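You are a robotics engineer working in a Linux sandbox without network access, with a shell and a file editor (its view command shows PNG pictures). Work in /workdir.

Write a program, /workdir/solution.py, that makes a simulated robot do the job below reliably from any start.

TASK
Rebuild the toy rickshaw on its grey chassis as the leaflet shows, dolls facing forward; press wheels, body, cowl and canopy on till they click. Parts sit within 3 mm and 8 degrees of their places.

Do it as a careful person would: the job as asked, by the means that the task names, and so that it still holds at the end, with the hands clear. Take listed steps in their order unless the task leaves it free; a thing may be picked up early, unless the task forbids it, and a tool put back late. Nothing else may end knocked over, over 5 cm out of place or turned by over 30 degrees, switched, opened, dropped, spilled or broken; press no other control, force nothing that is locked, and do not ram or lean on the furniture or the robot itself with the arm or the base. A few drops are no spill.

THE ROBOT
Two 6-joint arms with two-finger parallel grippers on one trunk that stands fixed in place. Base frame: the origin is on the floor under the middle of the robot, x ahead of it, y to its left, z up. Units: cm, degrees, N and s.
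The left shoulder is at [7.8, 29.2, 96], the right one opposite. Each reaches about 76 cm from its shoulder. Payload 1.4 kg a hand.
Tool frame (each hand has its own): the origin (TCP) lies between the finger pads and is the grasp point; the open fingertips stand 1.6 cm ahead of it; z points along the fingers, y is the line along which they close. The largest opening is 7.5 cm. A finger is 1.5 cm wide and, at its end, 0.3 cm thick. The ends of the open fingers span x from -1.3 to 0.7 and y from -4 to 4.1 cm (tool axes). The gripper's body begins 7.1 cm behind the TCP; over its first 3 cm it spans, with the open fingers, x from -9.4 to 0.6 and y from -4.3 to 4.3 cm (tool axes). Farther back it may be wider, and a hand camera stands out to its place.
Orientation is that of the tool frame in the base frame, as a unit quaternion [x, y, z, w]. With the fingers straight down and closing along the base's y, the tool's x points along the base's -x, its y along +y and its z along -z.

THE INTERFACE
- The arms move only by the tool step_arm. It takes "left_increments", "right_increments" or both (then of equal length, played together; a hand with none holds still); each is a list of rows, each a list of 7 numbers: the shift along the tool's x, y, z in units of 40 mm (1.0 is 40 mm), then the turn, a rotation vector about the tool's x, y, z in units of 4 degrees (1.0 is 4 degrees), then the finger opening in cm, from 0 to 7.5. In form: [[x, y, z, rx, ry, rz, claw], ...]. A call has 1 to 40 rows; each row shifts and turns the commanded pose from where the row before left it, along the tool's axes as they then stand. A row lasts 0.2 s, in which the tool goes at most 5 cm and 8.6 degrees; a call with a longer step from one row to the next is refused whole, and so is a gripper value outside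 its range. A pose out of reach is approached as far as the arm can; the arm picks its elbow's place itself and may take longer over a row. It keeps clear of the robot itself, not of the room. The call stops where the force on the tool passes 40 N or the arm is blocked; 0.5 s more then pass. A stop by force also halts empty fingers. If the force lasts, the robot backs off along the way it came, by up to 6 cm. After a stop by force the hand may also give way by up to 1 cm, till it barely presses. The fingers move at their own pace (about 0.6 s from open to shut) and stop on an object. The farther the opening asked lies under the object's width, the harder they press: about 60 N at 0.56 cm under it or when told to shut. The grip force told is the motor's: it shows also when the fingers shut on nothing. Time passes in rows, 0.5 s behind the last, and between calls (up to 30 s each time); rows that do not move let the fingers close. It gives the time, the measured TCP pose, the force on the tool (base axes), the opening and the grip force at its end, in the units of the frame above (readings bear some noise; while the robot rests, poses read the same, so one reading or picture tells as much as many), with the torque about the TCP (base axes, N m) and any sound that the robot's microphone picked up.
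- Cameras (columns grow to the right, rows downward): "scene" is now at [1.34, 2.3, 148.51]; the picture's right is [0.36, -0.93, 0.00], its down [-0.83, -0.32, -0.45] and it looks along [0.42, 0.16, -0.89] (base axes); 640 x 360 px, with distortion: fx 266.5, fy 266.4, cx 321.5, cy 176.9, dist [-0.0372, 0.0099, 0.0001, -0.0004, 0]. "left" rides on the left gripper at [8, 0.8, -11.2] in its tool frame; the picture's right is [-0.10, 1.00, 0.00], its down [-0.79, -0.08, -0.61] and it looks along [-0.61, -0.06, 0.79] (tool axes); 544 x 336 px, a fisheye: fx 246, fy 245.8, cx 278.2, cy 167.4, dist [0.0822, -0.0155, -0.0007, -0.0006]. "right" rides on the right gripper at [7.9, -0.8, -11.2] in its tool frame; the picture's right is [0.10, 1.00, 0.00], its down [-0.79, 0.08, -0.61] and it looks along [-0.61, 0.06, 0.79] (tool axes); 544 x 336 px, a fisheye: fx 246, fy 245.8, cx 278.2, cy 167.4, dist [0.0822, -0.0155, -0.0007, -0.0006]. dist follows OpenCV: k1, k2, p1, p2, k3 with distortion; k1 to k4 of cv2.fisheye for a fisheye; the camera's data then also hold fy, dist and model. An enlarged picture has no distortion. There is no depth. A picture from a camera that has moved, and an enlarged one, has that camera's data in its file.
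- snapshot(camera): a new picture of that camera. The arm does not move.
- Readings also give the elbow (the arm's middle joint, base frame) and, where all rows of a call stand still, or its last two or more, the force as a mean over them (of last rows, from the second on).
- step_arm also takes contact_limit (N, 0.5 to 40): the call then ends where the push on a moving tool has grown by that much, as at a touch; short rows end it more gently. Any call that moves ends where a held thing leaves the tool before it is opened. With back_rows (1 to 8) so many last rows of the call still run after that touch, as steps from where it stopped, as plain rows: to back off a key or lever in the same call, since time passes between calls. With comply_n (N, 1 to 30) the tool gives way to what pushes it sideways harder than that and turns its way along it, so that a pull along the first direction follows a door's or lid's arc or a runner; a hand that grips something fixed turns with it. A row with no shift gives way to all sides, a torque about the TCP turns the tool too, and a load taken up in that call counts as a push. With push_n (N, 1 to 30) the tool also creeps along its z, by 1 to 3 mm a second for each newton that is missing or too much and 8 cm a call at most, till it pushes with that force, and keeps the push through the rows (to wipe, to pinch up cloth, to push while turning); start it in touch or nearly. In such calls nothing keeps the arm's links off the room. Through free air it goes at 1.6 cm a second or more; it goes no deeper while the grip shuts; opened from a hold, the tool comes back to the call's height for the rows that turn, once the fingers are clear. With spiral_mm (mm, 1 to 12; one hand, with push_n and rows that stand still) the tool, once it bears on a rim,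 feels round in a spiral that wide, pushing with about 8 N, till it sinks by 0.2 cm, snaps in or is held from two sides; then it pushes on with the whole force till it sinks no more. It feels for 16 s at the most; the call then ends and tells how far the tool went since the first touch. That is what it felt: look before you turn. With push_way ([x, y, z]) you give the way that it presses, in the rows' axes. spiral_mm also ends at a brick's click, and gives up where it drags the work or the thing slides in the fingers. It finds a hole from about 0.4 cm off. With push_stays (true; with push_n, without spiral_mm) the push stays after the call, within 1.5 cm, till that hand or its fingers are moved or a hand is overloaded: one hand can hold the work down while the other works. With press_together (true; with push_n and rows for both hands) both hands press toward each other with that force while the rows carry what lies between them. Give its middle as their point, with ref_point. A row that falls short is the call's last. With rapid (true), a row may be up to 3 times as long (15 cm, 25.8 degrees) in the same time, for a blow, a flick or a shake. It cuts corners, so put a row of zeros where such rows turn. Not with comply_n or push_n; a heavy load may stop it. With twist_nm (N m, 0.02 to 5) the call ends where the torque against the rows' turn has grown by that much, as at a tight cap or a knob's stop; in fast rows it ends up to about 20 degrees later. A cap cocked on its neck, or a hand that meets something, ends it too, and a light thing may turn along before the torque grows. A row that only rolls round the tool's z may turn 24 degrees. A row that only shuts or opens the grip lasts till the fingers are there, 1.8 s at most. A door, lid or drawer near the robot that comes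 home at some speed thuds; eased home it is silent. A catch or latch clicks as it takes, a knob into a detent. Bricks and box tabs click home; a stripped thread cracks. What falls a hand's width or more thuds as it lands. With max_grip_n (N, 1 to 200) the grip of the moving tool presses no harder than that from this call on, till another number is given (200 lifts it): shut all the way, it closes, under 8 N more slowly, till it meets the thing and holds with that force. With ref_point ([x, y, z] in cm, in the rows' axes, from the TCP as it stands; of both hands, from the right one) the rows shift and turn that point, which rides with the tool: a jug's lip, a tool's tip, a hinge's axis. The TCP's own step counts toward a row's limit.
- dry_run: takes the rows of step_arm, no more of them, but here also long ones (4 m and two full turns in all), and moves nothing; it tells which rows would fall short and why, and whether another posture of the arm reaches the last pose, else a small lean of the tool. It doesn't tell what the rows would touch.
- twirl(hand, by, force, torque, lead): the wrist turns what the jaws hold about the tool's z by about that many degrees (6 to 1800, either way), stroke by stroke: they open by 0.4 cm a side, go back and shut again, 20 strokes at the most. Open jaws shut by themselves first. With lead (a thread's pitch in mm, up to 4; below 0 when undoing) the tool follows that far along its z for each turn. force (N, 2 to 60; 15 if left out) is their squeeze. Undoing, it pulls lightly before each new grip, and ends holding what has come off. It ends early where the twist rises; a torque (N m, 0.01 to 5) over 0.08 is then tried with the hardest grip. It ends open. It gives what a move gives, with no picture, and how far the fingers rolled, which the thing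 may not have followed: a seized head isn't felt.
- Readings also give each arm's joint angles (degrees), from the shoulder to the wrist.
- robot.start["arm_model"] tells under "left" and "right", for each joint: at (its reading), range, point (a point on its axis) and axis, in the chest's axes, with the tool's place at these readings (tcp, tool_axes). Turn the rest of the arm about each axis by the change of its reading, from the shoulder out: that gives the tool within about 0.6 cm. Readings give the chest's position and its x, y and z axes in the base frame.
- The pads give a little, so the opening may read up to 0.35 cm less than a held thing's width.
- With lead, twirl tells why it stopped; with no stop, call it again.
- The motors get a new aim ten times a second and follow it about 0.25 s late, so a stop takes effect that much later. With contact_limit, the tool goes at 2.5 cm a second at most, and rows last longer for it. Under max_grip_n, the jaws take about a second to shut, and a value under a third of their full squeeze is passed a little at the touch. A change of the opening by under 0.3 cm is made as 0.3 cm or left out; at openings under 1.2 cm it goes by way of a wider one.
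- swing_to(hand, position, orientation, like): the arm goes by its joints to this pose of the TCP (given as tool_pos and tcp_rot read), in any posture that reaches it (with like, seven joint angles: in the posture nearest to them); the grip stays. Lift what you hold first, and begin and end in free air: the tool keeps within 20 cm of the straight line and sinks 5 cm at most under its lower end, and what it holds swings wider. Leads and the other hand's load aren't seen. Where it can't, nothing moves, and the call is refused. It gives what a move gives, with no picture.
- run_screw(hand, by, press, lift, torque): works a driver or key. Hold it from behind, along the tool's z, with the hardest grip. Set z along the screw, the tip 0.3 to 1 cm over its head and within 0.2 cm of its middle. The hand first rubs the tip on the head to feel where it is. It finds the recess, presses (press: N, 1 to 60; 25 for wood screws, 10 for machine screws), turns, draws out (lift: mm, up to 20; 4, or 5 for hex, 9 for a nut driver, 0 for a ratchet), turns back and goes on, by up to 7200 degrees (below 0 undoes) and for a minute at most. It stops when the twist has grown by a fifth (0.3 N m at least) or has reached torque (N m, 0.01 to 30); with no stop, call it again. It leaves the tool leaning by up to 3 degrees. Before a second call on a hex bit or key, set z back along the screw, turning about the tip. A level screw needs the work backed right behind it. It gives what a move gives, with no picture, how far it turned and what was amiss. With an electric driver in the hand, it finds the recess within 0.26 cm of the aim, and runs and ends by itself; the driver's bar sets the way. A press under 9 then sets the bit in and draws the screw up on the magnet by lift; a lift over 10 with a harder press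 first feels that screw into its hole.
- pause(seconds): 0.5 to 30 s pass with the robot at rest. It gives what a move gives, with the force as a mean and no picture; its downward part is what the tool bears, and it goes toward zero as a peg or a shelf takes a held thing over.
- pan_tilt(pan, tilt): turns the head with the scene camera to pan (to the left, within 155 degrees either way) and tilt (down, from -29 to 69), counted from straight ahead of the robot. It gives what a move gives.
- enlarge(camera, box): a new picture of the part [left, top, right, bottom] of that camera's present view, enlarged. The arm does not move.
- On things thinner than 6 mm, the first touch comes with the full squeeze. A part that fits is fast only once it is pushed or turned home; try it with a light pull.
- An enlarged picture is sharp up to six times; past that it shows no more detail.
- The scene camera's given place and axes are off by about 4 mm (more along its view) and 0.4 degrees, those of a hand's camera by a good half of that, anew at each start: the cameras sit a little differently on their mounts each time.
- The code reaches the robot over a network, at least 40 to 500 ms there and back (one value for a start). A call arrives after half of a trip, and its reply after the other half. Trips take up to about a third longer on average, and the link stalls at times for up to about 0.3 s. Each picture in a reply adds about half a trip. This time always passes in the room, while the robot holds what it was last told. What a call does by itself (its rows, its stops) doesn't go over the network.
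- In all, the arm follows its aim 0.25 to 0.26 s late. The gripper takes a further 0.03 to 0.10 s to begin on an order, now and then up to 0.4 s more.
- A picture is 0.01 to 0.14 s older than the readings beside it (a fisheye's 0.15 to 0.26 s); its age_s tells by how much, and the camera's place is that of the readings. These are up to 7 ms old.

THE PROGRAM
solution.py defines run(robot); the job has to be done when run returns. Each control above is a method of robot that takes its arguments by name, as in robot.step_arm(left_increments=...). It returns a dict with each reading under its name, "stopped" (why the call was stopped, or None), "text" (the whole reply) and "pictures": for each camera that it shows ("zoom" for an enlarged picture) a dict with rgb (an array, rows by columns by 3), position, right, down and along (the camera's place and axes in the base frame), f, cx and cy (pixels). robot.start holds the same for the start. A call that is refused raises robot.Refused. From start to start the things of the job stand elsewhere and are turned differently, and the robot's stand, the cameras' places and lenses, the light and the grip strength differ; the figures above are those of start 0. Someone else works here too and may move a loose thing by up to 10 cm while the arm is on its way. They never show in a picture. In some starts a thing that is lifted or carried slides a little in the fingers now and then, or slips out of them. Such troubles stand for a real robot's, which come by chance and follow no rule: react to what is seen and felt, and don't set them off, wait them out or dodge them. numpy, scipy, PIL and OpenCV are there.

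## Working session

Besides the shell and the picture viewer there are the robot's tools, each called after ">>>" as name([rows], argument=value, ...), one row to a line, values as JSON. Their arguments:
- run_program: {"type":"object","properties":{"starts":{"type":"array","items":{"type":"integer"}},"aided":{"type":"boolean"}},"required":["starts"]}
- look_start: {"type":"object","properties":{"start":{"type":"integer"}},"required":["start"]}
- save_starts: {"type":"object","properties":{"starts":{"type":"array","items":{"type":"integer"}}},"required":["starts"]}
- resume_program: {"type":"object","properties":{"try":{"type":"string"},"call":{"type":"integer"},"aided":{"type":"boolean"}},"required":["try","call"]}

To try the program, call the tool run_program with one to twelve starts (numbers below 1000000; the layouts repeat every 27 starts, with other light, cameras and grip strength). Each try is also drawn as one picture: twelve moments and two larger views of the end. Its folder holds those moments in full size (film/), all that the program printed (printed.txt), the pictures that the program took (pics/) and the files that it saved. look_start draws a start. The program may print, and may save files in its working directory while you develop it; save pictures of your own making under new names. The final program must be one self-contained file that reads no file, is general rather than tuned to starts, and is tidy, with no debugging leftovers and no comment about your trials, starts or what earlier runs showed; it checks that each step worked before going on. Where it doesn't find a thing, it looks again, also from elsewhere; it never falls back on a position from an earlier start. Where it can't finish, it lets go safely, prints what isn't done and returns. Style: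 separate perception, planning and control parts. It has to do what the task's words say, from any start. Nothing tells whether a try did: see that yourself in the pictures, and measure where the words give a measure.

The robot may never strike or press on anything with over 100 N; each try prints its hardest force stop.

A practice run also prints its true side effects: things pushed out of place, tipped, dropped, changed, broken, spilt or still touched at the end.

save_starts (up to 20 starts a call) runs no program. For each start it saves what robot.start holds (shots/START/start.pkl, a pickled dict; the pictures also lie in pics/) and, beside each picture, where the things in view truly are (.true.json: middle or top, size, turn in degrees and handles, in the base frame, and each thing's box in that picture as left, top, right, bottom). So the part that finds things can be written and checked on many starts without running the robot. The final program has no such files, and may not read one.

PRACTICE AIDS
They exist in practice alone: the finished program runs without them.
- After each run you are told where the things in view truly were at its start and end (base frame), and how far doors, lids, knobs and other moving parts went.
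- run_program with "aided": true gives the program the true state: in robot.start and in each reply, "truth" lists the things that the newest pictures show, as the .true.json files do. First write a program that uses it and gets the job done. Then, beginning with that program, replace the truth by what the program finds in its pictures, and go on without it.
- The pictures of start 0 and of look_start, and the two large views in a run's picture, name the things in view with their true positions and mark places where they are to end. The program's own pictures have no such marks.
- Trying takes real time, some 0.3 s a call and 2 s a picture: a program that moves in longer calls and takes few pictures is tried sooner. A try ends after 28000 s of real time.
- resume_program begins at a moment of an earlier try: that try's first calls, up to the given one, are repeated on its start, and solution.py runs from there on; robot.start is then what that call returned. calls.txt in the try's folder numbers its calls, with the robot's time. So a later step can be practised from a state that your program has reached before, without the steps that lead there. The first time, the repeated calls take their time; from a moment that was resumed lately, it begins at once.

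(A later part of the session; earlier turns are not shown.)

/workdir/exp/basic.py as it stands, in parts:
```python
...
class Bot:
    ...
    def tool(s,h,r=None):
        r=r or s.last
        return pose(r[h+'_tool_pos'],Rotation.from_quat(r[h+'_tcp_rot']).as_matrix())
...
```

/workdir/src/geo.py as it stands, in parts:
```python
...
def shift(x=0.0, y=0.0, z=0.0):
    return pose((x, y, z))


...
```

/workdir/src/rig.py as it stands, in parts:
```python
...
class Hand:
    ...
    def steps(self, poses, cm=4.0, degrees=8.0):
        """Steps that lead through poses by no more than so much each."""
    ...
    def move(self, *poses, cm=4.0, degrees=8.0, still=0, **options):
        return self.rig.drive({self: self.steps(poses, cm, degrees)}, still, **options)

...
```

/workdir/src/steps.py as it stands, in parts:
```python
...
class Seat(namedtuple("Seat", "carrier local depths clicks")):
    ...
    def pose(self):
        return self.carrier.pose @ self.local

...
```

```bash
cd /workdir; cat > exp/t_short.py <<'EOF'
from harness import *
def main(robot):
    rig=Rig(robot); h=rig.hands[1]
    def rows(steps): return [[*r,7.0] for r in (np.array(steps)/ROW_UNITS).tolist()]
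    def brief(r): return {k:v for k,v in r.items() if k not in robot.start and v!='' or k=='stopped'}, [l for l in r['text'].split('\n') if l.split(':')[0] not in robot.start]
    q0=h.joints; t0=h.tool.pose
    for q in ([48,-13,141,79,110,66],[64,-12,148,65,118,82],[78,-7,153,37,129,90],[103,2,161,-18,148,104],[0,0,150,60,90,0],[0,20,150,0,90,0],[60,20,140,20,90,0]):
        P=h.chain.pose(np.linspace(q0,q,30)); st=h.steps(P); print(q,len(st),robot.dry_run(right_increments=rows(st))['text'][:330])
    P=h.chain.pose(np.linspace(q0,[64,-12,148,65,118,82],30))
    s=h.move(*P); print(s,h.tool.read[:3,3],P[-1][:3,3],h.joints,brief(rig.reply))
    s=h.move(*h.chain.pose(np.linspace(h.joints,q0,30))); print(s,h.tool.read[:3,3],t0[:3,3],brief(rig.reply))
    s=h.move(shift(32,0,12)@h.tool.pose); print(s,h.tool.read[:3,3],brief(rig.reply))
    s=h.move(shift(-5,0,0)@h.tool.pose); print(s,h.tool.read[:3,3],brief(rig.reply))
EOF
```

```text
(no output)
```

>>> run_program(starts=[0])

```text
start 0: the program ran to its end; ended at 8 s after 11 calls; force stops 0; side effects: none; picture: runs/019_start0/film.png
truly, at the start (base frame, cm): rickshaw chassis middle [34.5, 14.9, 75.0], turned -17.0 degrees; rear bench middle [48.3, 48.0, 76.4], turned -82.0 degrees; passenger doll middle [49.4, 40.1, 76.4], turned -82.0 degrees; driver seat middle [39.2, 0.0, 76.0], turned -91.0 degrees; driver doll middle [34.3, -22.9, 76.4], turned 77.0 degrees; handlebar middle [52.2, -5.7, 74.9], turned -90.0 degrees; toy suitcase middle [43.2, -23.0, 75.2], turned 90.0 degrees; rickshaw wheel middle [36.7, 57.9, 74.9], turned -82.0 degrees; rickshaw wheel middle [37.7, 51.0, 74.9], turned -82.0 degrees; rickshaw wheel middle [38.7, 44.0, 74.9], turned -82.0 degrees; rickshaw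 wheel middle [39.8, 37.1, 74.9], turned -82.0 degrees; rear body middle [46.8, 57.5, 76.0], turned -82.0 degrees; front cowl middle [49.4, -1.5, 75.7], turned -91.0 degrees; rickshaw canopy middle [49.1, -17.0, 77.6], turned -91.0 degrees; white parts tray middle [44.2, -11.2, 74.8], turned -91.0 degrees; cream parts tray middle [44.0, 48.4, 74.7], turned -82.0 degrees
truly, at the end (base frame, cm): rickshaw chassis middle [34.5, 14.9, 75.0], turned -17.0 degrees; rear bench middle [48.3, 48.0, 76.4], turned -82.0 degrees; passenger doll middle [49.4, 40.1, 76.4], turned -82.0 degrees; driver seat middle [39.2, 0.0, 76.0], turned -91.0 degrees; driver doll middle [34.3, -22.9, 76.4], turned 77.0 degrees; handlebar middle [52.2, -5.7, 74.9], turned -90.0 degrees; toy suitcase middle [43.2, -23.0, 75.2], turned 90.0 degrees; rickshaw wheel middle [36.7, 57.9, 74.9], turned -82.0 degrees; rickshaw wheel middle [37.7, 51.0, 74.9], turned -82.0 degrees; rickshaw wheel middle [38.7, 44.0, 74.9], turned -82.0 degrees; rickshaw wheel middle [39.8, 37.1, 74.9], turned -82.0 degrees; rear body middle [46.8, 57.5, 76.0], turned -82.0 degrees; front cowl middle [49.4, -1.5, 75.7], turned -91.0 degrees; rickshaw canopy middle [49.1, -17.0, 77.6], turned -91.0 degrees; white parts tray middle [44.2, -11.2, 74.8], turned -91.0 degrees; cream parts tray middle [44.0, 48.4, 74.7], turned -82.0 degrees
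e arm would meet the robot's body; short by 1.4 cm and 3.0 degrees; no clear posture reaches the last pose from here)
[0, 0, 150, 60, 90, 0] 7 right hand would fall short: row 5, 6, 7 (row 5: the arm would meet the robot's body; short by 0.7 cm and 1.0 degrees; no clear posture reaches the last pose from here)
[0, 20, 150, 0, 90, 0] 7 right hand would fall short: row 7 (row 7: the arm would meet the robot's body; short by 2.1 cm and 1.0 degrees; no clear posture reaches the last pose from here; it does with the tool turned by [-10.0, 11.0, -2.0] degrees about the base axes)
[60, 20, 140, 20, 90, 0] 11 right hand would fall short: row 10, 11 (row 10: the arm would meet the robot's body; short by 2.3 cm and 4.0 degrees; no clear posture reaches the last pose from here)
None [ 16.13 -23.55  88.29] [ 13.34 -23.99  86.08] [ 45.2  -8.4 138.6  66.2 111.7  59. ] ({'stopped': None, 'right hand out of reach, approached as far as the arm can': "row 8 (row 8: the arm would meet the robot's body; short by 2.0 cm and 6.0 degrees)", "right joints allow a turn about the tool's z of": [50.0, 0.0]}, ["right hand out of reach, approached as far as the arm can: row 8 (row 8: the arm would meet the robot's body; short by 2.0 cm and 6.0 degrees)", "right joints allow a turn about the tool's z of: [50.0, 0.0]"])
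None [ 29.5  -41.52  95.55] [ 28.94 -41.61  95.6 ] ({'stopped': None, 'right hand out of reach, approached as far as the arm can': "row 8 (row 8: the arm would meet the robot's body; short by 2.0 cm and 6.0 degrees)", "right joints allow a turn about the tool's z of": [150.0, -100.0]}, ["right joints allow a turn about the tool's z of: [150.0, -100.0]"])
None [ 40.6  -41.89  99.69] ({'stopped': None, 'right hand out of reach, approached as far as the arm can': 'row 4 (row 4: joint 4 at its end (1 is at the shoulder); short by 3.4 cm and 0.0 degrees)', "right joints allow a turn about the tool's z of": [140.0, -100.0]}, ['right hand out of reach, approached as far as the arm can: row 4 (row 4: joint 4 at its end (1 is at the shoulder); short by 3.4 cm and 0.0 degrees)', "right joints allow a turn about the tool's z of: [140.0, -100.0]"])
None [ 35.21 -41.66  99.37] ({'stopped': None, 'right hand out of reach, approached as far as the arm can': 'row 4 (row 4: joint 4 at its end (1 is at the shoulder); short by 3.4 cm and 0.0 degrees)', "right joints allow a turn about the tool's z of": [140.0, -100.0]}, ["right joints allow a turn about the tool's z of: [140.0, -100.0]"])
```

```bash
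cd /workdir && wc -l src/*.py && cat src/geo.py src/kin.py
```

```text
   152 src/belief.py
    51 src/eyes.py
   112 src/geo.py
   218 src/job.py
    73 src/kin.py
   122 src/parts.py
   441 src/plan.py
   206 src/rig.py
     6 src/scout.py
   159 src/shapes.py
   325 src/steps.py
   243 src/vision.py
  2108 total
import numpy as np
from scipy.spatial.transform import Rotation

SKEW = np.array([np.cross(np.eye(3), axis) for axis in np.eye(3)]).reshape(3, 9)
UP = np.array([0.0, 0.0, 1.0])


def norm(v):
    return np.linalg.norm(v, axis=-1)


def unit(v):
    v = np.asarray(v, float)
    return v / (norm(v)[..., None] + 1e-12)


def direction(axis):
    return np.eye(3)["xyz".index(axis)] if isinstance(axis, str) else unit(axis)


def skew(v):
    return (v @ SKEW).reshape(*np.shape(v), 3)


def rot(vector):
    """The rotation matrix of a rotation vector in radians. Like most helpers here, it also takes stacks."""
    vector = np.asarray(vector, float)
    angle = norm(vector)[..., None, None] + 1e-12
    k = skew(vector) / angle
    return np.eye(3) + np.sin(angle) * k + (1 - np.cos(angle)) * k @ k


def rotvec(matrix):
    return Rotation.from_matrix(matrix[:3, :3]).as_rotvec()


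def pose(position=(0, 0, 0), axes=np.eye(3)):
    t = np.zeros((*np.broadcast_shapes(np.shape(position)[:-1], np.shape(axes)[:-2]), 4, 4))
    t[..., :3, :3], t[..., :3, 3], t[..., 3, 3] = axes, position, 1
    return t


def shift(x=0.0, y=0.0, z=0.0):
    return pose((x, y, z))


def turn(axis, degrees):
    return pose(axes=rot(direction(axis) * np.radians(degrees)[..., None]))


def inv(t):
    return pose(-np.einsum("...ji,...j->...i", t[..., :3, :3], t[..., :3, 3]), t[..., :3, :3].swapaxes(-1, -2))


def apply(t, points):
    points = np.asarray(points, float)
    return points @ t[..., :3, :3].swapaxes(-1, -2) + (t[..., :3, 3] if points.ndim == 1 else t[..., None, :3, 3])


def angle_to(a, b):
    """The angle in degrees between two directions."""
    return np.degrees(np.arccos(np.clip(np.sum(unit(a) * unit(b), -1), -1, 1)))


def angle_between(a, b):
    """The angle in degrees between the orientations of two poses."""
    return np.degrees(np.arccos(np.clip((np.sum(a[..., :3, :3] * b[..., :3, :3], (-1, -2)) - 1) / 2, -1, 1)))


def blend(a, b, s):
    return pose(a[:3, 3] + s * (b[:3, 3] - a[:3, 3]), a[:3, :3] @ rot(s * rotvec(inv(a) @ b)))


def frame_along(z, y):
    """Axes with this z, and with y as near to the given direction as can be."""
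    z = unit(z)
    x = unit(np.cross(y, z))
    return np.stack([x, np.cross(z, x), np.broadcast_to(z, x.shape)], -1)


def heading(v):
    return np.degrees(np.arctan2(v[..., 1], v[..., 0]))


def wrap(degrees, period=360.0):
    return (degrees + period / 2) % period - period / 2


def orthonormal(matrix):
    u, _, v = np.linalg.svd(matrix)
    return u @ v


def adjoint(t):
    matrix = np.zeros((6, 6))
    matrix[:3, :3] = matrix[3:, 3:] = t[:3, :3]
    matrix[:3, 3:] = skew(t[:3, 3]) @ t[:3, :3]
    return matrix


def twist_pose(twist):
    return pose(twist[:3], rot(twist[3:]))


def pose_twist(t):
    return np.r_[t[:3, 3], rotvec(t)]


def spread(cm, degrees, at=None):
    """The covariance of a pose with these standard deviations along and about its axes, or those of frame `at`."""
    covariance = np.diag(np.r_[np.broadcast_to(cm, 3), np.radians(np.broadcast_to(degrees, 3))] ** 2)
    return covariance if at is None else adjoint(at) @ covariance @ adjoint(at).T
import numpy as np
from geo import *

JOINTS = [0, 1, 3, 4, 5, 6]


class Chain:
    """The kinematics of one arm, as its motors read it. Joint angles are in degrees; stacks are welcome."""

    def __init__(self, start, side):
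        model = start["arm_model"][side]
        chest = pose(start["chest position"], orthonormal(np.array(start["chest axes"]).T))
        self.home = np.array(model["at"])[JOINTS]
        self.limits = np.array(model["range"])[JOINTS]
        self.points = apply(chest, np.array(model["point"])[JOINTS])
        self.axes = unit(np.array(model["axis"])[JOINTS] @ chest[:3, :3].T)
        self.tool = chest @ pose(model["tcp"], orthonormal(np.array(model["tool_axes"]).T))
        self.base = self.points[0]
        wrist = self.points[5] + self.axes[5] * (self.axes[5] @ (self.points[4] - self.points[5]))
        self.wrist_in_tool = apply(inv(self.tool), wrist)
        self.outward = unit((wrist - self.base) * [1, 1, 0])
        self.sideways = np.cross(UP, self.outward)
        plane = [(p - self.base) @ self.outward + 1j * p[2] for p in (*self.points[1:4], wrist)]
        self.shoulder, self.links = plane[0], np.diff(plane)
        self.signs = np.sign([self.axes[0][2], *(-self.axes[1:4] @ self.sideways)])

    def forward(self, q):
        """The tool's pose, and a point on each joint's axis and its direction."""
        turns = rot(self.axes * np.radians(q - self.home)[..., None])
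        steps = pose(self.points - np.einsum("...kij,kj->...ki", turns, self.points), turns)
        for joint in range(1, 6):
            steps[..., joint, :, :] = steps[..., joint - 1, :, :] @ steps[..., joint, :, :]
        points, axes = (np.einsum("...kij,kj->...ki", steps[..., :3, :3], v) for v in (self.points, self.axes))
        return steps[..., 5, :, :] @ self.tool, points + steps[..., :3, 3], axes

    def pose(self, q):
        return self.forward(q)[0]

    def inverse(self, target):
        """The elbow-up joint angles of a pose, whatever the joints' ranges; out of reach, the arm is straight."""
        wrist = apply(target, self.wrist_in_tool) - self.base * [1, 1, 0]
        swing = np.radians(heading(wrist) - heading(self.outward))
        axes = rot(-swing[..., None] * UP) @ target[..., :3, :3]
        last = np.exp(1j * np.arctan2(axes[..., 2, 2], axes[..., 2] @ self.outward))
        upper, fore, hand = np.abs(self.links)
        span = norm(wrist[..., :2]) + 1j * wrist[..., 2] - last * hand - self.shoulder
        length = np.clip(abs(span), abs(upper - fore) + 0.01, upper + fore - 0.01)
        span *= length / abs(span)
        elbow = span / length * upper * np.exp(1j * np.arccos((upper ** 2 + length ** 2 - fore ** 2) / (2 * upper * length)))
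        pitches = np.angle(np.stack([elbow, span - elbow, last], -1) / self.links)
        turns = [swing, *np.moveaxis(np.diff(pitches, prepend=0), -1, 0)]
        turns = [angle * sign for angle, sign in zip(turns, self.signs)]
        axes = rot(self.sideways * pitches[..., 2:]) @ axes
        for joint, column in ((4, 2), (5, 0)):
            first, now = self.tool[:3, column], axes[..., column]
            turns.append(np.arctan2(now @ np.cross(self.axes[joint], first), now @ first))
            axes = rot(-self.axes[joint] * turns[-1][..., None]) @ axes
        middle = self.limits.mean(1)
        return middle + wrap(self.home + np.degrees(np.stack(turns, -1)) - middle)

    def leeway(self, q):
        """How many degrees the nearest joint is from its end. A nearly straight elbow counts as an end, and so does
        a wrist that is nearly locked."""
        bend = np.degrees(np.angle(self.links[0] / self.links[1])) - self.signs[2] * (q[..., 2] - self.home[2])
        ends = np.minimum(q - self.limits[:, 0], self.limits[:, 1] - q) - [0, 0, 0, 0, 12, 0]
        return np.minimum(ends.min(-1), bend - 15)

    def weight_torques(self, q):
        """Roughly what the arm's own weight puts on each joint, in N m."""
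        t, points, axes = self.forward(q)
        places = [points[1], points[1:3].mean(0), points[2:4].mean(0), points[4], points[5], apply(t, (-4, 0, -10))]
        levers = np.triu(np.tile([0, 14, 10, 4.5, 4, 7.5], (6, 1)))[..., None] * (places - points[:, None])
        return np.sum(np.cross(UP, levers.sum(1)) * axes, 1) / 100
```

```bash
cd /workdir && cat src/shapes.py src/parts.py
```

```text
import functools
import numpy as np
from scipy.spatial import ConvexHull
from geo import *

COLOURS = dict(
    table=(195, 190, 180), floor=(195, 190, 180), paper=(200, 195, 180), grey=(110, 108, 108), black=(32, 32, 32), finger=(38, 38, 38), hole=(10, 10, 10),
    steel=(120, 120, 120), lead=(75, 73, 73), red=(150, 35, 32), brown=(88, 48, 28), orange=(205, 110, 25),
    blue=(42, 65, 135), strap=(165, 155, 130), green=(40, 100, 40), pink=(160, 75, 95), skin=(160, 105, 60),
    hair=(38, 32, 28), yellow=(170, 130, 15), lamp=(150, 145, 125), wood=(140, 105, 60), hub=(105, 105, 105))


class Solid:
    """A convex piece of one colour: the hull of some points, swollen by a rounding radius."""

    def __init__(self, points, colour, radius=0.0, trust=1.0):
        self.points, self.colour, self.radius, self.trust = np.asarray(points, float), colour, radius, trust

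    def moved(self, t):
        return Solid(apply(t, self.points), self.colour, self.radius, self.trust)


def box(x, y, z, colour, radius=0.0, trust=1.0):
    spans = [(-s, s) if np.isscalar(s) else sorted(s) for s in (x, y, z)]
    x, y, z = [(low + radius, high - radius) for low, high in spans]
    return Solid([(a, b, c) for a in x for b in y for c in z], colour, radius, trust)


def slab(outline, y, colour, radius=0.0, trust=1.0):
    """An outline in the x-z plane, drawn out along y."""
    return Solid([(a, b, c) for a, c in outline for b in ((-y, y) if np.isscalar(y) else y)], colour, radius, trust)


def lathe(profile, colour, at=(0, 0, 0), axis="z", sides=20, trust=1.0):
    """A profile of (radius, height) pairs, turned about an axis."""
    angles = np.arange(sides) * 2 * np.pi / sides
    swell = 1 + (1 - np.cos(np.pi / sides)) * 0.6
    points = np.array([(r * swell * np.cos(a), r * swell * np.sin(a), h) for r, h in profile for a in angles])
    order = dict(x=[2, 0, 1], y=[1, 2, 0], z=[0, 1, 2])[axis]
    return Solid(points[:, order] + at, colour, trust=trust)


def mirrored(*solids):
    return [*solids, *(s.moved(np.diag([1.0, -1, 1, 1])) for s in solids)]


class Shape:
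    """Solids made ready for sight tests (face planes) and for fitting (points along the edges).
    `alike` tells in how many ways it can be turned about z with no change to be seen (0: in any way);
    `pinches` are (middle, axis, width, cost) of the places where two fingers can hold it."""

    def __init__(self, solids, pinches=(), alike=1, round_=False, spacing=0.2):
        self.solids, self.pinches, self.alike, self.round = solids, pinches, alike, round_
        self.hulls = [ConvexHull(solid.points) for solid in solids]
        planes, starts, rows = [], [], []
        for index, (solid, hull) in enumerate(zip(solids, self.hulls)):
            faces = hull.equations
            if solid.radius > 0.05:
                bevels = (faces[:, None] + faces[hull.neighbors]).reshape(-1, 4)
                faces = np.vstack([faces, bevels / norm(bevels[:, :3])[:, None]])
            faces = faces[np.unique(faces.round(4), axis=0, return_index=True)[1]]
            starts.append(sum(map(len, planes)))
            planes.append(faces - [0, 0, 0, solid.radius])
            if solid.trust > 0:
                rows += [(*row, index) for row in self._edge_points(hull, spacing)]
        self.planes, self.starts = np.vstack(planes).astype(np.float32), np.array(starts)
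        rows = np.array(rows).reshape(-1, 14)
        self.point, self.tangent, self.face_a, self.face_b = (rows[:, i:i + 3] for i in (0, 3, 6, 9))
        self.length, self.owner = rows[:, 12], rows[:, 13].astype(int)
        self.radius = np.array([s.radius for s in solids])[self.owner]
        self.trust = np.array([s.trust for s in solids])[self.owner]
        self.sharp = (np.sum(self.face_a * self.face_b, 1) < 0.65) & (self.radius < 0.04)
        self.colours = np.array([COLOURS[s.colour] for s in solids], float)
        self.unseen = np.array([s.colour == "floor" for s in solids])
        for out, along in ((self.face_a, self.face_b), (self.face_b, self.face_a)):
            beyond = self._heights(self.point + 0.06 * out - 0.03 * along)
            same = np.all(self.colours[:, None] == self.colours[self.owner], 2)
            self.sharp &= ~np.any((beyond < 0) & same, 0)
        corners = np.vstack([s.points + s.radius * way for s in solids for way in (*np.eye(3), *-np.eye(3))])
        self.corners = corners[ConvexHull(corners).vertices]
        self.low, self.high = corners.min(0), corners.max(0)
        self.middle, self.reach = (self.low + self.high) / 2, norm(self.high - self.low) / 2

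    @staticmethod
    def _edge_points(hull, spacing):
        for face, neighbours in enumerate(hull.neighbors):
            for corner, other in enumerate(neighbours):
                a, b = hull.equations[face, :3], hull.equations[other, :3]
                if other < face or a @ b > 0.9999:
                    continue
                start, end = hull.points[np.delete(hull.simplices[face], corner)]
                length = norm(end - start)
                count = max(1, int(round(length / spacing)))
                for s in (np.arange(count) + 0.5) / count:
                    yield (*(start + s * (end - start)), *((end - start) / length), *a, *b, length / count)

    def joined(self, other, t):
        return Shape([*self.solids, *(solid.moved(t) for solid in other.solids)], self.pinches)

    def cast(self, origin, rays):
        """Distance along each unit ray to the first solid that it meets (inf if none), and that solid."""
        depth, solid = np.full(len(rays), np.inf), np.zeros(len(rays), int)
        to_middle = self.middle - origin
        along = rays @ to_middle
        near = np.flatnonzero(to_middle @ to_middle - along ** 2 < self.reach ** 2)
        if len(near):
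            height = (self.planes[:, :3] @ origin + self.planes[:, 3]).astype(np.float32)[:, None]
            slope = self.planes[:, :3] @ rays[near].T.astype(np.float32)
            slope[slope == 0] = 1e-9
            crossing = -height / slope
            enter = np.maximum.reduceat(np.where(slope < 0, crossing, 0), self.starts)
            leave = np.minimum.reduceat(np.where(slope > 0, crossing, np.inf), self.starts)
            enter[(enter >= leave) | (enter <= 0) | self.unseen[:, None]] = np.inf
            solid[near] = enter.argmin(0)
            depth[near] = enter.min(0)
        return depth, solid

    def _heights(self, points):
        return np.maximum.reduceat(self.planes[:, :3] @ points.T.astype(np.float32) + self.planes[:, 3:], self.starts)

    def gap(self, t, spheres, most=2.0):
        """For each set of spheres (x, y, z, radius), at least how far it is from the shape at pose `t`."""
        points, radii = (spheres[..., :3] - t[:3, 3]) @ t[:3, :3], spheres[..., 3]
        gaps = norm(np.maximum(np.abs(points - self.middle) - (self.high - self.middle), 0)) - radii
        near = gaps < most
        if near.any():
            exact = self._heights(points[near]).min(0) - radii[near]
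            gaps[near] = np.where(gaps[near] > -radii[near], np.maximum(gaps[near], exact), exact)
        return np.minimum(gaps.min(-1), most)

    def skin(self):
        """Some points of the surface, as spheres."""
        points = np.vstack([self.point[::1 + len(self.point) // 110], self.corners[::1 + len(self.corners) // 40]])
        return np.column_stack([points, np.zeros(len(points))])

    def balance(self):
        """The centre of its weight."""
        return np.average([s.points.mean(0) for s in self.solids], 0, [hull.volume for hull in self.hulls])

    def steadiness(self, down):
        """By how many degrees it can be tipped, lying with this direction down, before it falls."""
        points = (self.corners - self.balance) @ frame_along(down, (0.1, 1, 0.2))
        height = points[:, 2].max()
        feet = points[points[:, 2] > height - 0.04, :2]
        return np.degrees(np.arctan2(-ConvexHull(feet, qhull_options="QJ").equations[:, 2].max(), height)) if len(feet) > 2 else 0.0

    def rests(self):
        """The poses in which it can lie over the origin on the plane z = 0, each with its steadiness."""
        downs = [-UP, UP, (1, 0, 0), (-1, 0, 0)] if self.round else [-UP, *ConvexHull(self.corners).equations[:, :3]]
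        found = []
        for steadiness, down in sorted(((self.steadiness(down), down) for down in map(unit, downs)), key=lambda e: -e[0]):
            lying = self.round and down[2] == 0
            if (steadiness > 2.5 or lying) and all(angle_to(down, -t[2, :3]) > 12 for t, _ in found):
                t = pose(axes=frame_along(-down, (0, 1, 0) if abs(down[1]) < 0.8 else UP).T)
                found.append((shift(*-apply(t, self.middle)[:2], (self.corners @ down).max()) @ t, max(steadiness, 8 * lying)))
        return found
import functools
from shapes import *


def peg(x, y, low, top, colour):
    return lathe([(0.29, low), (0.29, top - 0.15), (0.18, top)], colour, (x, y, 0), sides=12)


def stub(x, inner, outer):
    return lathe([(0.25, inner), (0.25, outer - 0.12), (0.16, outer)], "steel", (x, 0, 0.7), "y", 12, 0.3)


def bevelled(x, y, z, colour, bevel=0.15):
    """A key that narrows at its top."""
    return Solid([*box(x, y, (z[0], z[1] - bevel), colour).points,
                  *box((x[0] + bevel, x[1] - bevel), y - bevel, z, colour).points], colour)


def arch(x, z, inner, outer, y, colour):
    angles = np.radians(np.linspace(25, 155, 7))
    return [slab([(x + r * np.cos(a), z + r * np.sin(a)) for a in pair for r in (inner, outer)], y, colour)
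            for pair in zip(angles, angles[1:])]


def dome(radius, low, colour, at, axis="z", rings=7, sides=20, trust=1.0):
    """The part of a ball that lies more than `low` beyond its middle."""
    angles = np.linspace(np.arcsin(low / radius), 1.53, rings)
    return lathe(zip(radius * np.cos(angles), radius * np.sin(angles)), colour, at, axis, sides, trust)


def doll(colour):
    head = (0, 0, 3.235)
    return Shape([lathe([(0.86, 0), (0.89, 0.3), (0.89, 1.8), (0.67, 2.3), (0.3, 2.55)], colour, sides=24),
                  dome(0.825, -0.8, "skin", head, rings=12), dome(0.85, 0.41, "hair", head, rings=5),
                  dome(0.845, -0.16, "hair", head, "x").moved(turn("z", 180)),
                  *mirrored(dome(0.107, -0.09, "hair", (0.72, 0.28, 3.3), "x", 4, 6, 0.5))], across(1.2, 1.78, 0), round_=True)


def across(height, width, cost):
    """Pinches from all sides of something round."""
    return [((0, 0, height), (np.cos(a), np.sin(a), 0), width, cost) for a in np.radians(range(0, 180, 30))]


CHASSIS = Shape([
    box((0, 12.9), 2.5, (0, 1.2), "grey", 0.03), box((12.9, 15.5), 0.365, (0.02, 1.2), "black"),
    box((-0.28, 0), 2.38, (0.28, 0.81), "black"), bevelled((8.5, 9.27), 0.84, (1.2, 1.93), "grey"),
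    *mirrored(stub(2.82, 2.5, 3.3), stub(14.73, 0.365, 1.19), peg(3.52, 1.3, 1.2, 2, "grey"), peg(12.01, 1.3, 1.2, 2, "grey"))],
    [((x, 0, 0.6), "y", 5.0, abs(x - 7.5) / 4) for x in (1.0, 4.8, 6.0, 7.2, 8.6, 10.2, 11.6)])
WHEEL = Shape([lathe([(1.6, 0), (1.7, 0.18), (1.7, 0.87), (1.55, 1.02)], "black", sides=32),
               lathe([(1.1, 0.9), (1.1, 1.03)], "hub", sides=24), lathe([(0.4, 1.0), (0.4, 1.1)], "hub", trust=0)],
              across(0.55, 3.4, 0), alike=0, round_=True)
BODY = Shape([
    box(3.5, 2.5, (0, 0.9), "black"), box((-3.5, -3.14), 2.5, (0.9, 3.2), "black"),
    box((3.15, 3.5), 2.5, (0.9, 2.4), "black"), box((-3.76, -3.5), 2.76, (2.45, 2.7), "black"),
    box((-0.09, 0.21), 0.8, (0.9, 1.5), "black"), box((-3.53, -3.5), 1.02, (1.04, 1.79), "yellow"),
    *mirrored(slab([(-3.5, 0.9), (-3.5, 3.2), (0.81, 3.2), (1.41, 2.0), (1.41, 0.9)], (2.14, 2.5), "black"),
              slab([(1.41, 0.9), (1.41, 1.37), (3.15, 2.4), (3.5, 2.4), (3.5, 0.9)], (2.14, 2.5), "black"),
              box((-3.5, 0.6), (2.5, 2.76), (2.45, 2.7), "black"), *arch(-0.7, -0.485, 2.02, 2.24, (2.5, 3.71), "black"),
              box((-3.56, -3.5), (1.4, 2.25), (1.15, 2.0), "red"))],
    [((-0.3, 0, 2.57), "y", 5.52, 0), ((2.7, 0, 0.9), "y", 5.0, 2), ((3.325, 0, 1.8), "x", 0.35, 3),
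     ((-3.2, 1.9, 1.6), "z", 3.2, 4), ((-3.2, -1.9, 1.6), "z", 3.2, 4)])
COWL = Shape([
    box((-1.5, 0.9), 2.5, (0, 2.68), "black"), lathe([(0.29, 2.66), (0.29, 2.685)], "hole", (-0.9, 0, 0), sides=12),
    *mirrored(lathe([(0.425, 0.9), (0.34, 1.03), (0.13, 1.09)], "lamp", (0, 2.01, 1.975), "x", 12)),
    slab([(0.9, 1.48), (0.9, 1.77), (2.53, 1.87), (3.72, 1.57), (4.19, 1.18)], 1.59, "orange")],
    [((-0.2, 0, 1.6), "y", 5.0, 0), ((-0.3, 0, 2.3), "x", 2.4, 2), *(((-0.3, y, 1.34), "z", 2.68, 2) for y in (-1.7, 0, 1.7))])
SEAT = Shape([box(1.2, 1.49, (0, 1.99), "brown", 0.08), box((-1.49, -1.11), 1.49, (0.92, 3.2), "brown", 0.12),
              peg(0, 0, 1.99, 2.79, "brown")],
             [((-0.1, 0, 1.4), "y", 2.98, 0), ((-0.15, 0, 1.5), "x", 2.69, 1), ((-1.3, 0, 2.7), "x", 0.38, 3)])
BENCH = Shape([box((-1.83, 1.06), 2.05, (0, 1.3), "red", 0.16), box((-1.83, -1.12), 2.05, (1.27, 4.03), "red", 0.22),
               peg(0, 0, 1.3, 2.09, "red")],
              [((-1.475, 0, 3.2), "y", 4.1, 0), ((-0.4, 0, 0.65), "y", 4.1, 0.5), ((-1.475, 0, 3.2), "x", 0.71, 0.5),
               ((0, 1.3, 0.65), "z", 1.3, 2), ((0, -1.3, 0.65), "z", 1.3, 2)])
HANDLEBAR = Shape([lathe([(0.15, -0.9), (0.235, -0.77), (0.235, 0)], "steel", sides=12, trust=0.5),
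                   lathe([(0.48, 0), (0.48, 1.19)], "lead"), lathe([(0.315, -1.7), (0.315, 1.7)], "lead", (0, 0, 1.47), "y", 12)],
                  [*(((x, 0, 1.47), "y", 3.4, 0.5 + 5 * abs(x)) for x in (-0.15, 0, 0.15)), ((0, 0, 1.5), "x", 0.62, 1.5),
                   ((0, 0, 0.65), "x", 0.96, 0), ((0, 0, 0.55), "y", 0.96, 1.5), ((0, 0, 0.44), "z", 2.68, 3),
                   *(((0, y, 1.47), "z", 0.62, abs(y)) for y in (-1.5, -1.15, 1.15, 1.5))], alike=2)
DRIVER, PASSENGER = doll("green"), doll("pink")
QUARTER = np.radians(np.linspace(0, 90, 6))


def roof_rib(x, low, top):
    return [(x, side * y, z) for side in (-1, 1)
            for y, z in [(2.85, low), *zip(1.98 + 0.87 * np.cos(QUARTER), top - 0.69 + 0.69 * np.sin(QUARTER))]]


def screen_frame(low, top, y):
    return slab([(6.6 - 0.107 * z - back, z) for z in (low, top) for back in (0, 0.54)], y, "orange")


CANOPY = Shape([
    Solid([*(p for a in QUARTER for p in roof_rib(-5.13 - 1.47 * np.cos(a), 4, 4.54 + 1.07 * np.sin(a))),
           *roof_rib(-2.55, 4, 5.61)], "orange"),
    Solid([*roof_rib(-2.55, 4.8, 5.61), *roof_rib(4.9, 4.8, 5.61), *roof_rib(6.17, 4.69, 5.42)], "orange"),
    box((-6.6, -6.35), 2.6, (0, 4), "orange"), box((-6.62, -6.6), 1.4, (2.17, 3.57), "lead"),
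    screen_frame(0, 0.67, 2.13), screen_frame(4.52, 5, 2.13), bevelled((-2.65, -0.85), 0.4, (5.61, 6.4), "orange"),
    *mirrored(box((-6.6, -2.55), (2.6, 2.85), (0, 4), "orange"), screen_frame(0, 5, (2.13, 2.5)))],
    [((-1.0, 0, 4.85), "y", 5.65, 0.5), ((-3.2, 0, 4.0), "y", 5.65, 0), ((2.5, 0, 4.85), "y", 5.65, 2),
     ((-4.3, 1.7, 2.8), "z", 5.61, 3), ((-4.3, -1.7, 2.8), "z", 5.61, 3)])
SUITCASE = Shape([box(1.9, 1.3, (0, 1.59), "blue", 0.1), box((1.24, 1.58), 1.315, (0.06, 1.62), "strap"),
                  box((-1.58, -1.24), 1.315, (0.06, 1.62), "strap")],
                 [((0, 0, 0.85), "y", 2.6, 0), ((0, 0, 0.85), "x", 3.8, 0.3), ((0, 0, 0.795), "z", 1.59, 1)], alike=2)
BLOCK = Shape([box(0.9, 0.9, (0, 1.2), "wood")], alike=4)
LEAFLET = Shape([slab([(-9.65, 0), (9.65, 0), (0, 26.5)], 21, "paper")], spacing=1.0)
TRAY_FLOOR = 0.4
TRAY = Shape([box(15.4, 10.9, (0, TRAY_FLOOR), "floor", trust=0), *mirrored(box(15.5, (10.6, 11), (0, 1.5), "table")),
              box((15.1, 15.5), 11, (0, 1.5), "table"), box((-15.5, -15.1), 11, (0, 1.5), "table")], alike=2, spacing=1.0)

FINGER_SECTIONS = [  # z; then x and the inner and outer y of the front edge; then those of the back edge
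    (1.52, 0.5, 0, 0.05, -0.25, 0.05, 0.1), (1.3, 0.65, 0, 0.25, -0.54, 0, 0.27), (0, 0.68, 0, 0.44, -1.7, 0, 0.49),
    (-1.5, 0.66, 0, 0.73, -3.06, 0.08, 0.76), (-3, 0.67, 0.16, 1.34, -4.39, 0.17, 1.41),
    (-4.5, 0.66, 0.21, 1.97, -6.18, 0.32, 1.66), (-6.2, 0.66, 0.43, 2.58, -9.14, 0.3, 1.5)]


@functools.lru_cache(maxsize=64)
def gripper(width):
    """The hand at an opening, in the tool frame."""
    rings = [[(xf, width / 2 + a, z), (xf, width / 2 + b, z), (xb, width / 2 + c, z), (xb, width / 2 + d, z)]
             for z, xf, a, b, xb, c, d in FINGER_SECTIONS]
    pieces = [Solid(a + b, "finger", trust=float(a[0][2] > -2)) for a, b in zip(rings, rings[1:])]
    return Shape([*mirrored(*pieces), box((-9.4, 0.7), 5.5, (-10, -6.2), "finger", trust=0)], spacing=0.3)
```

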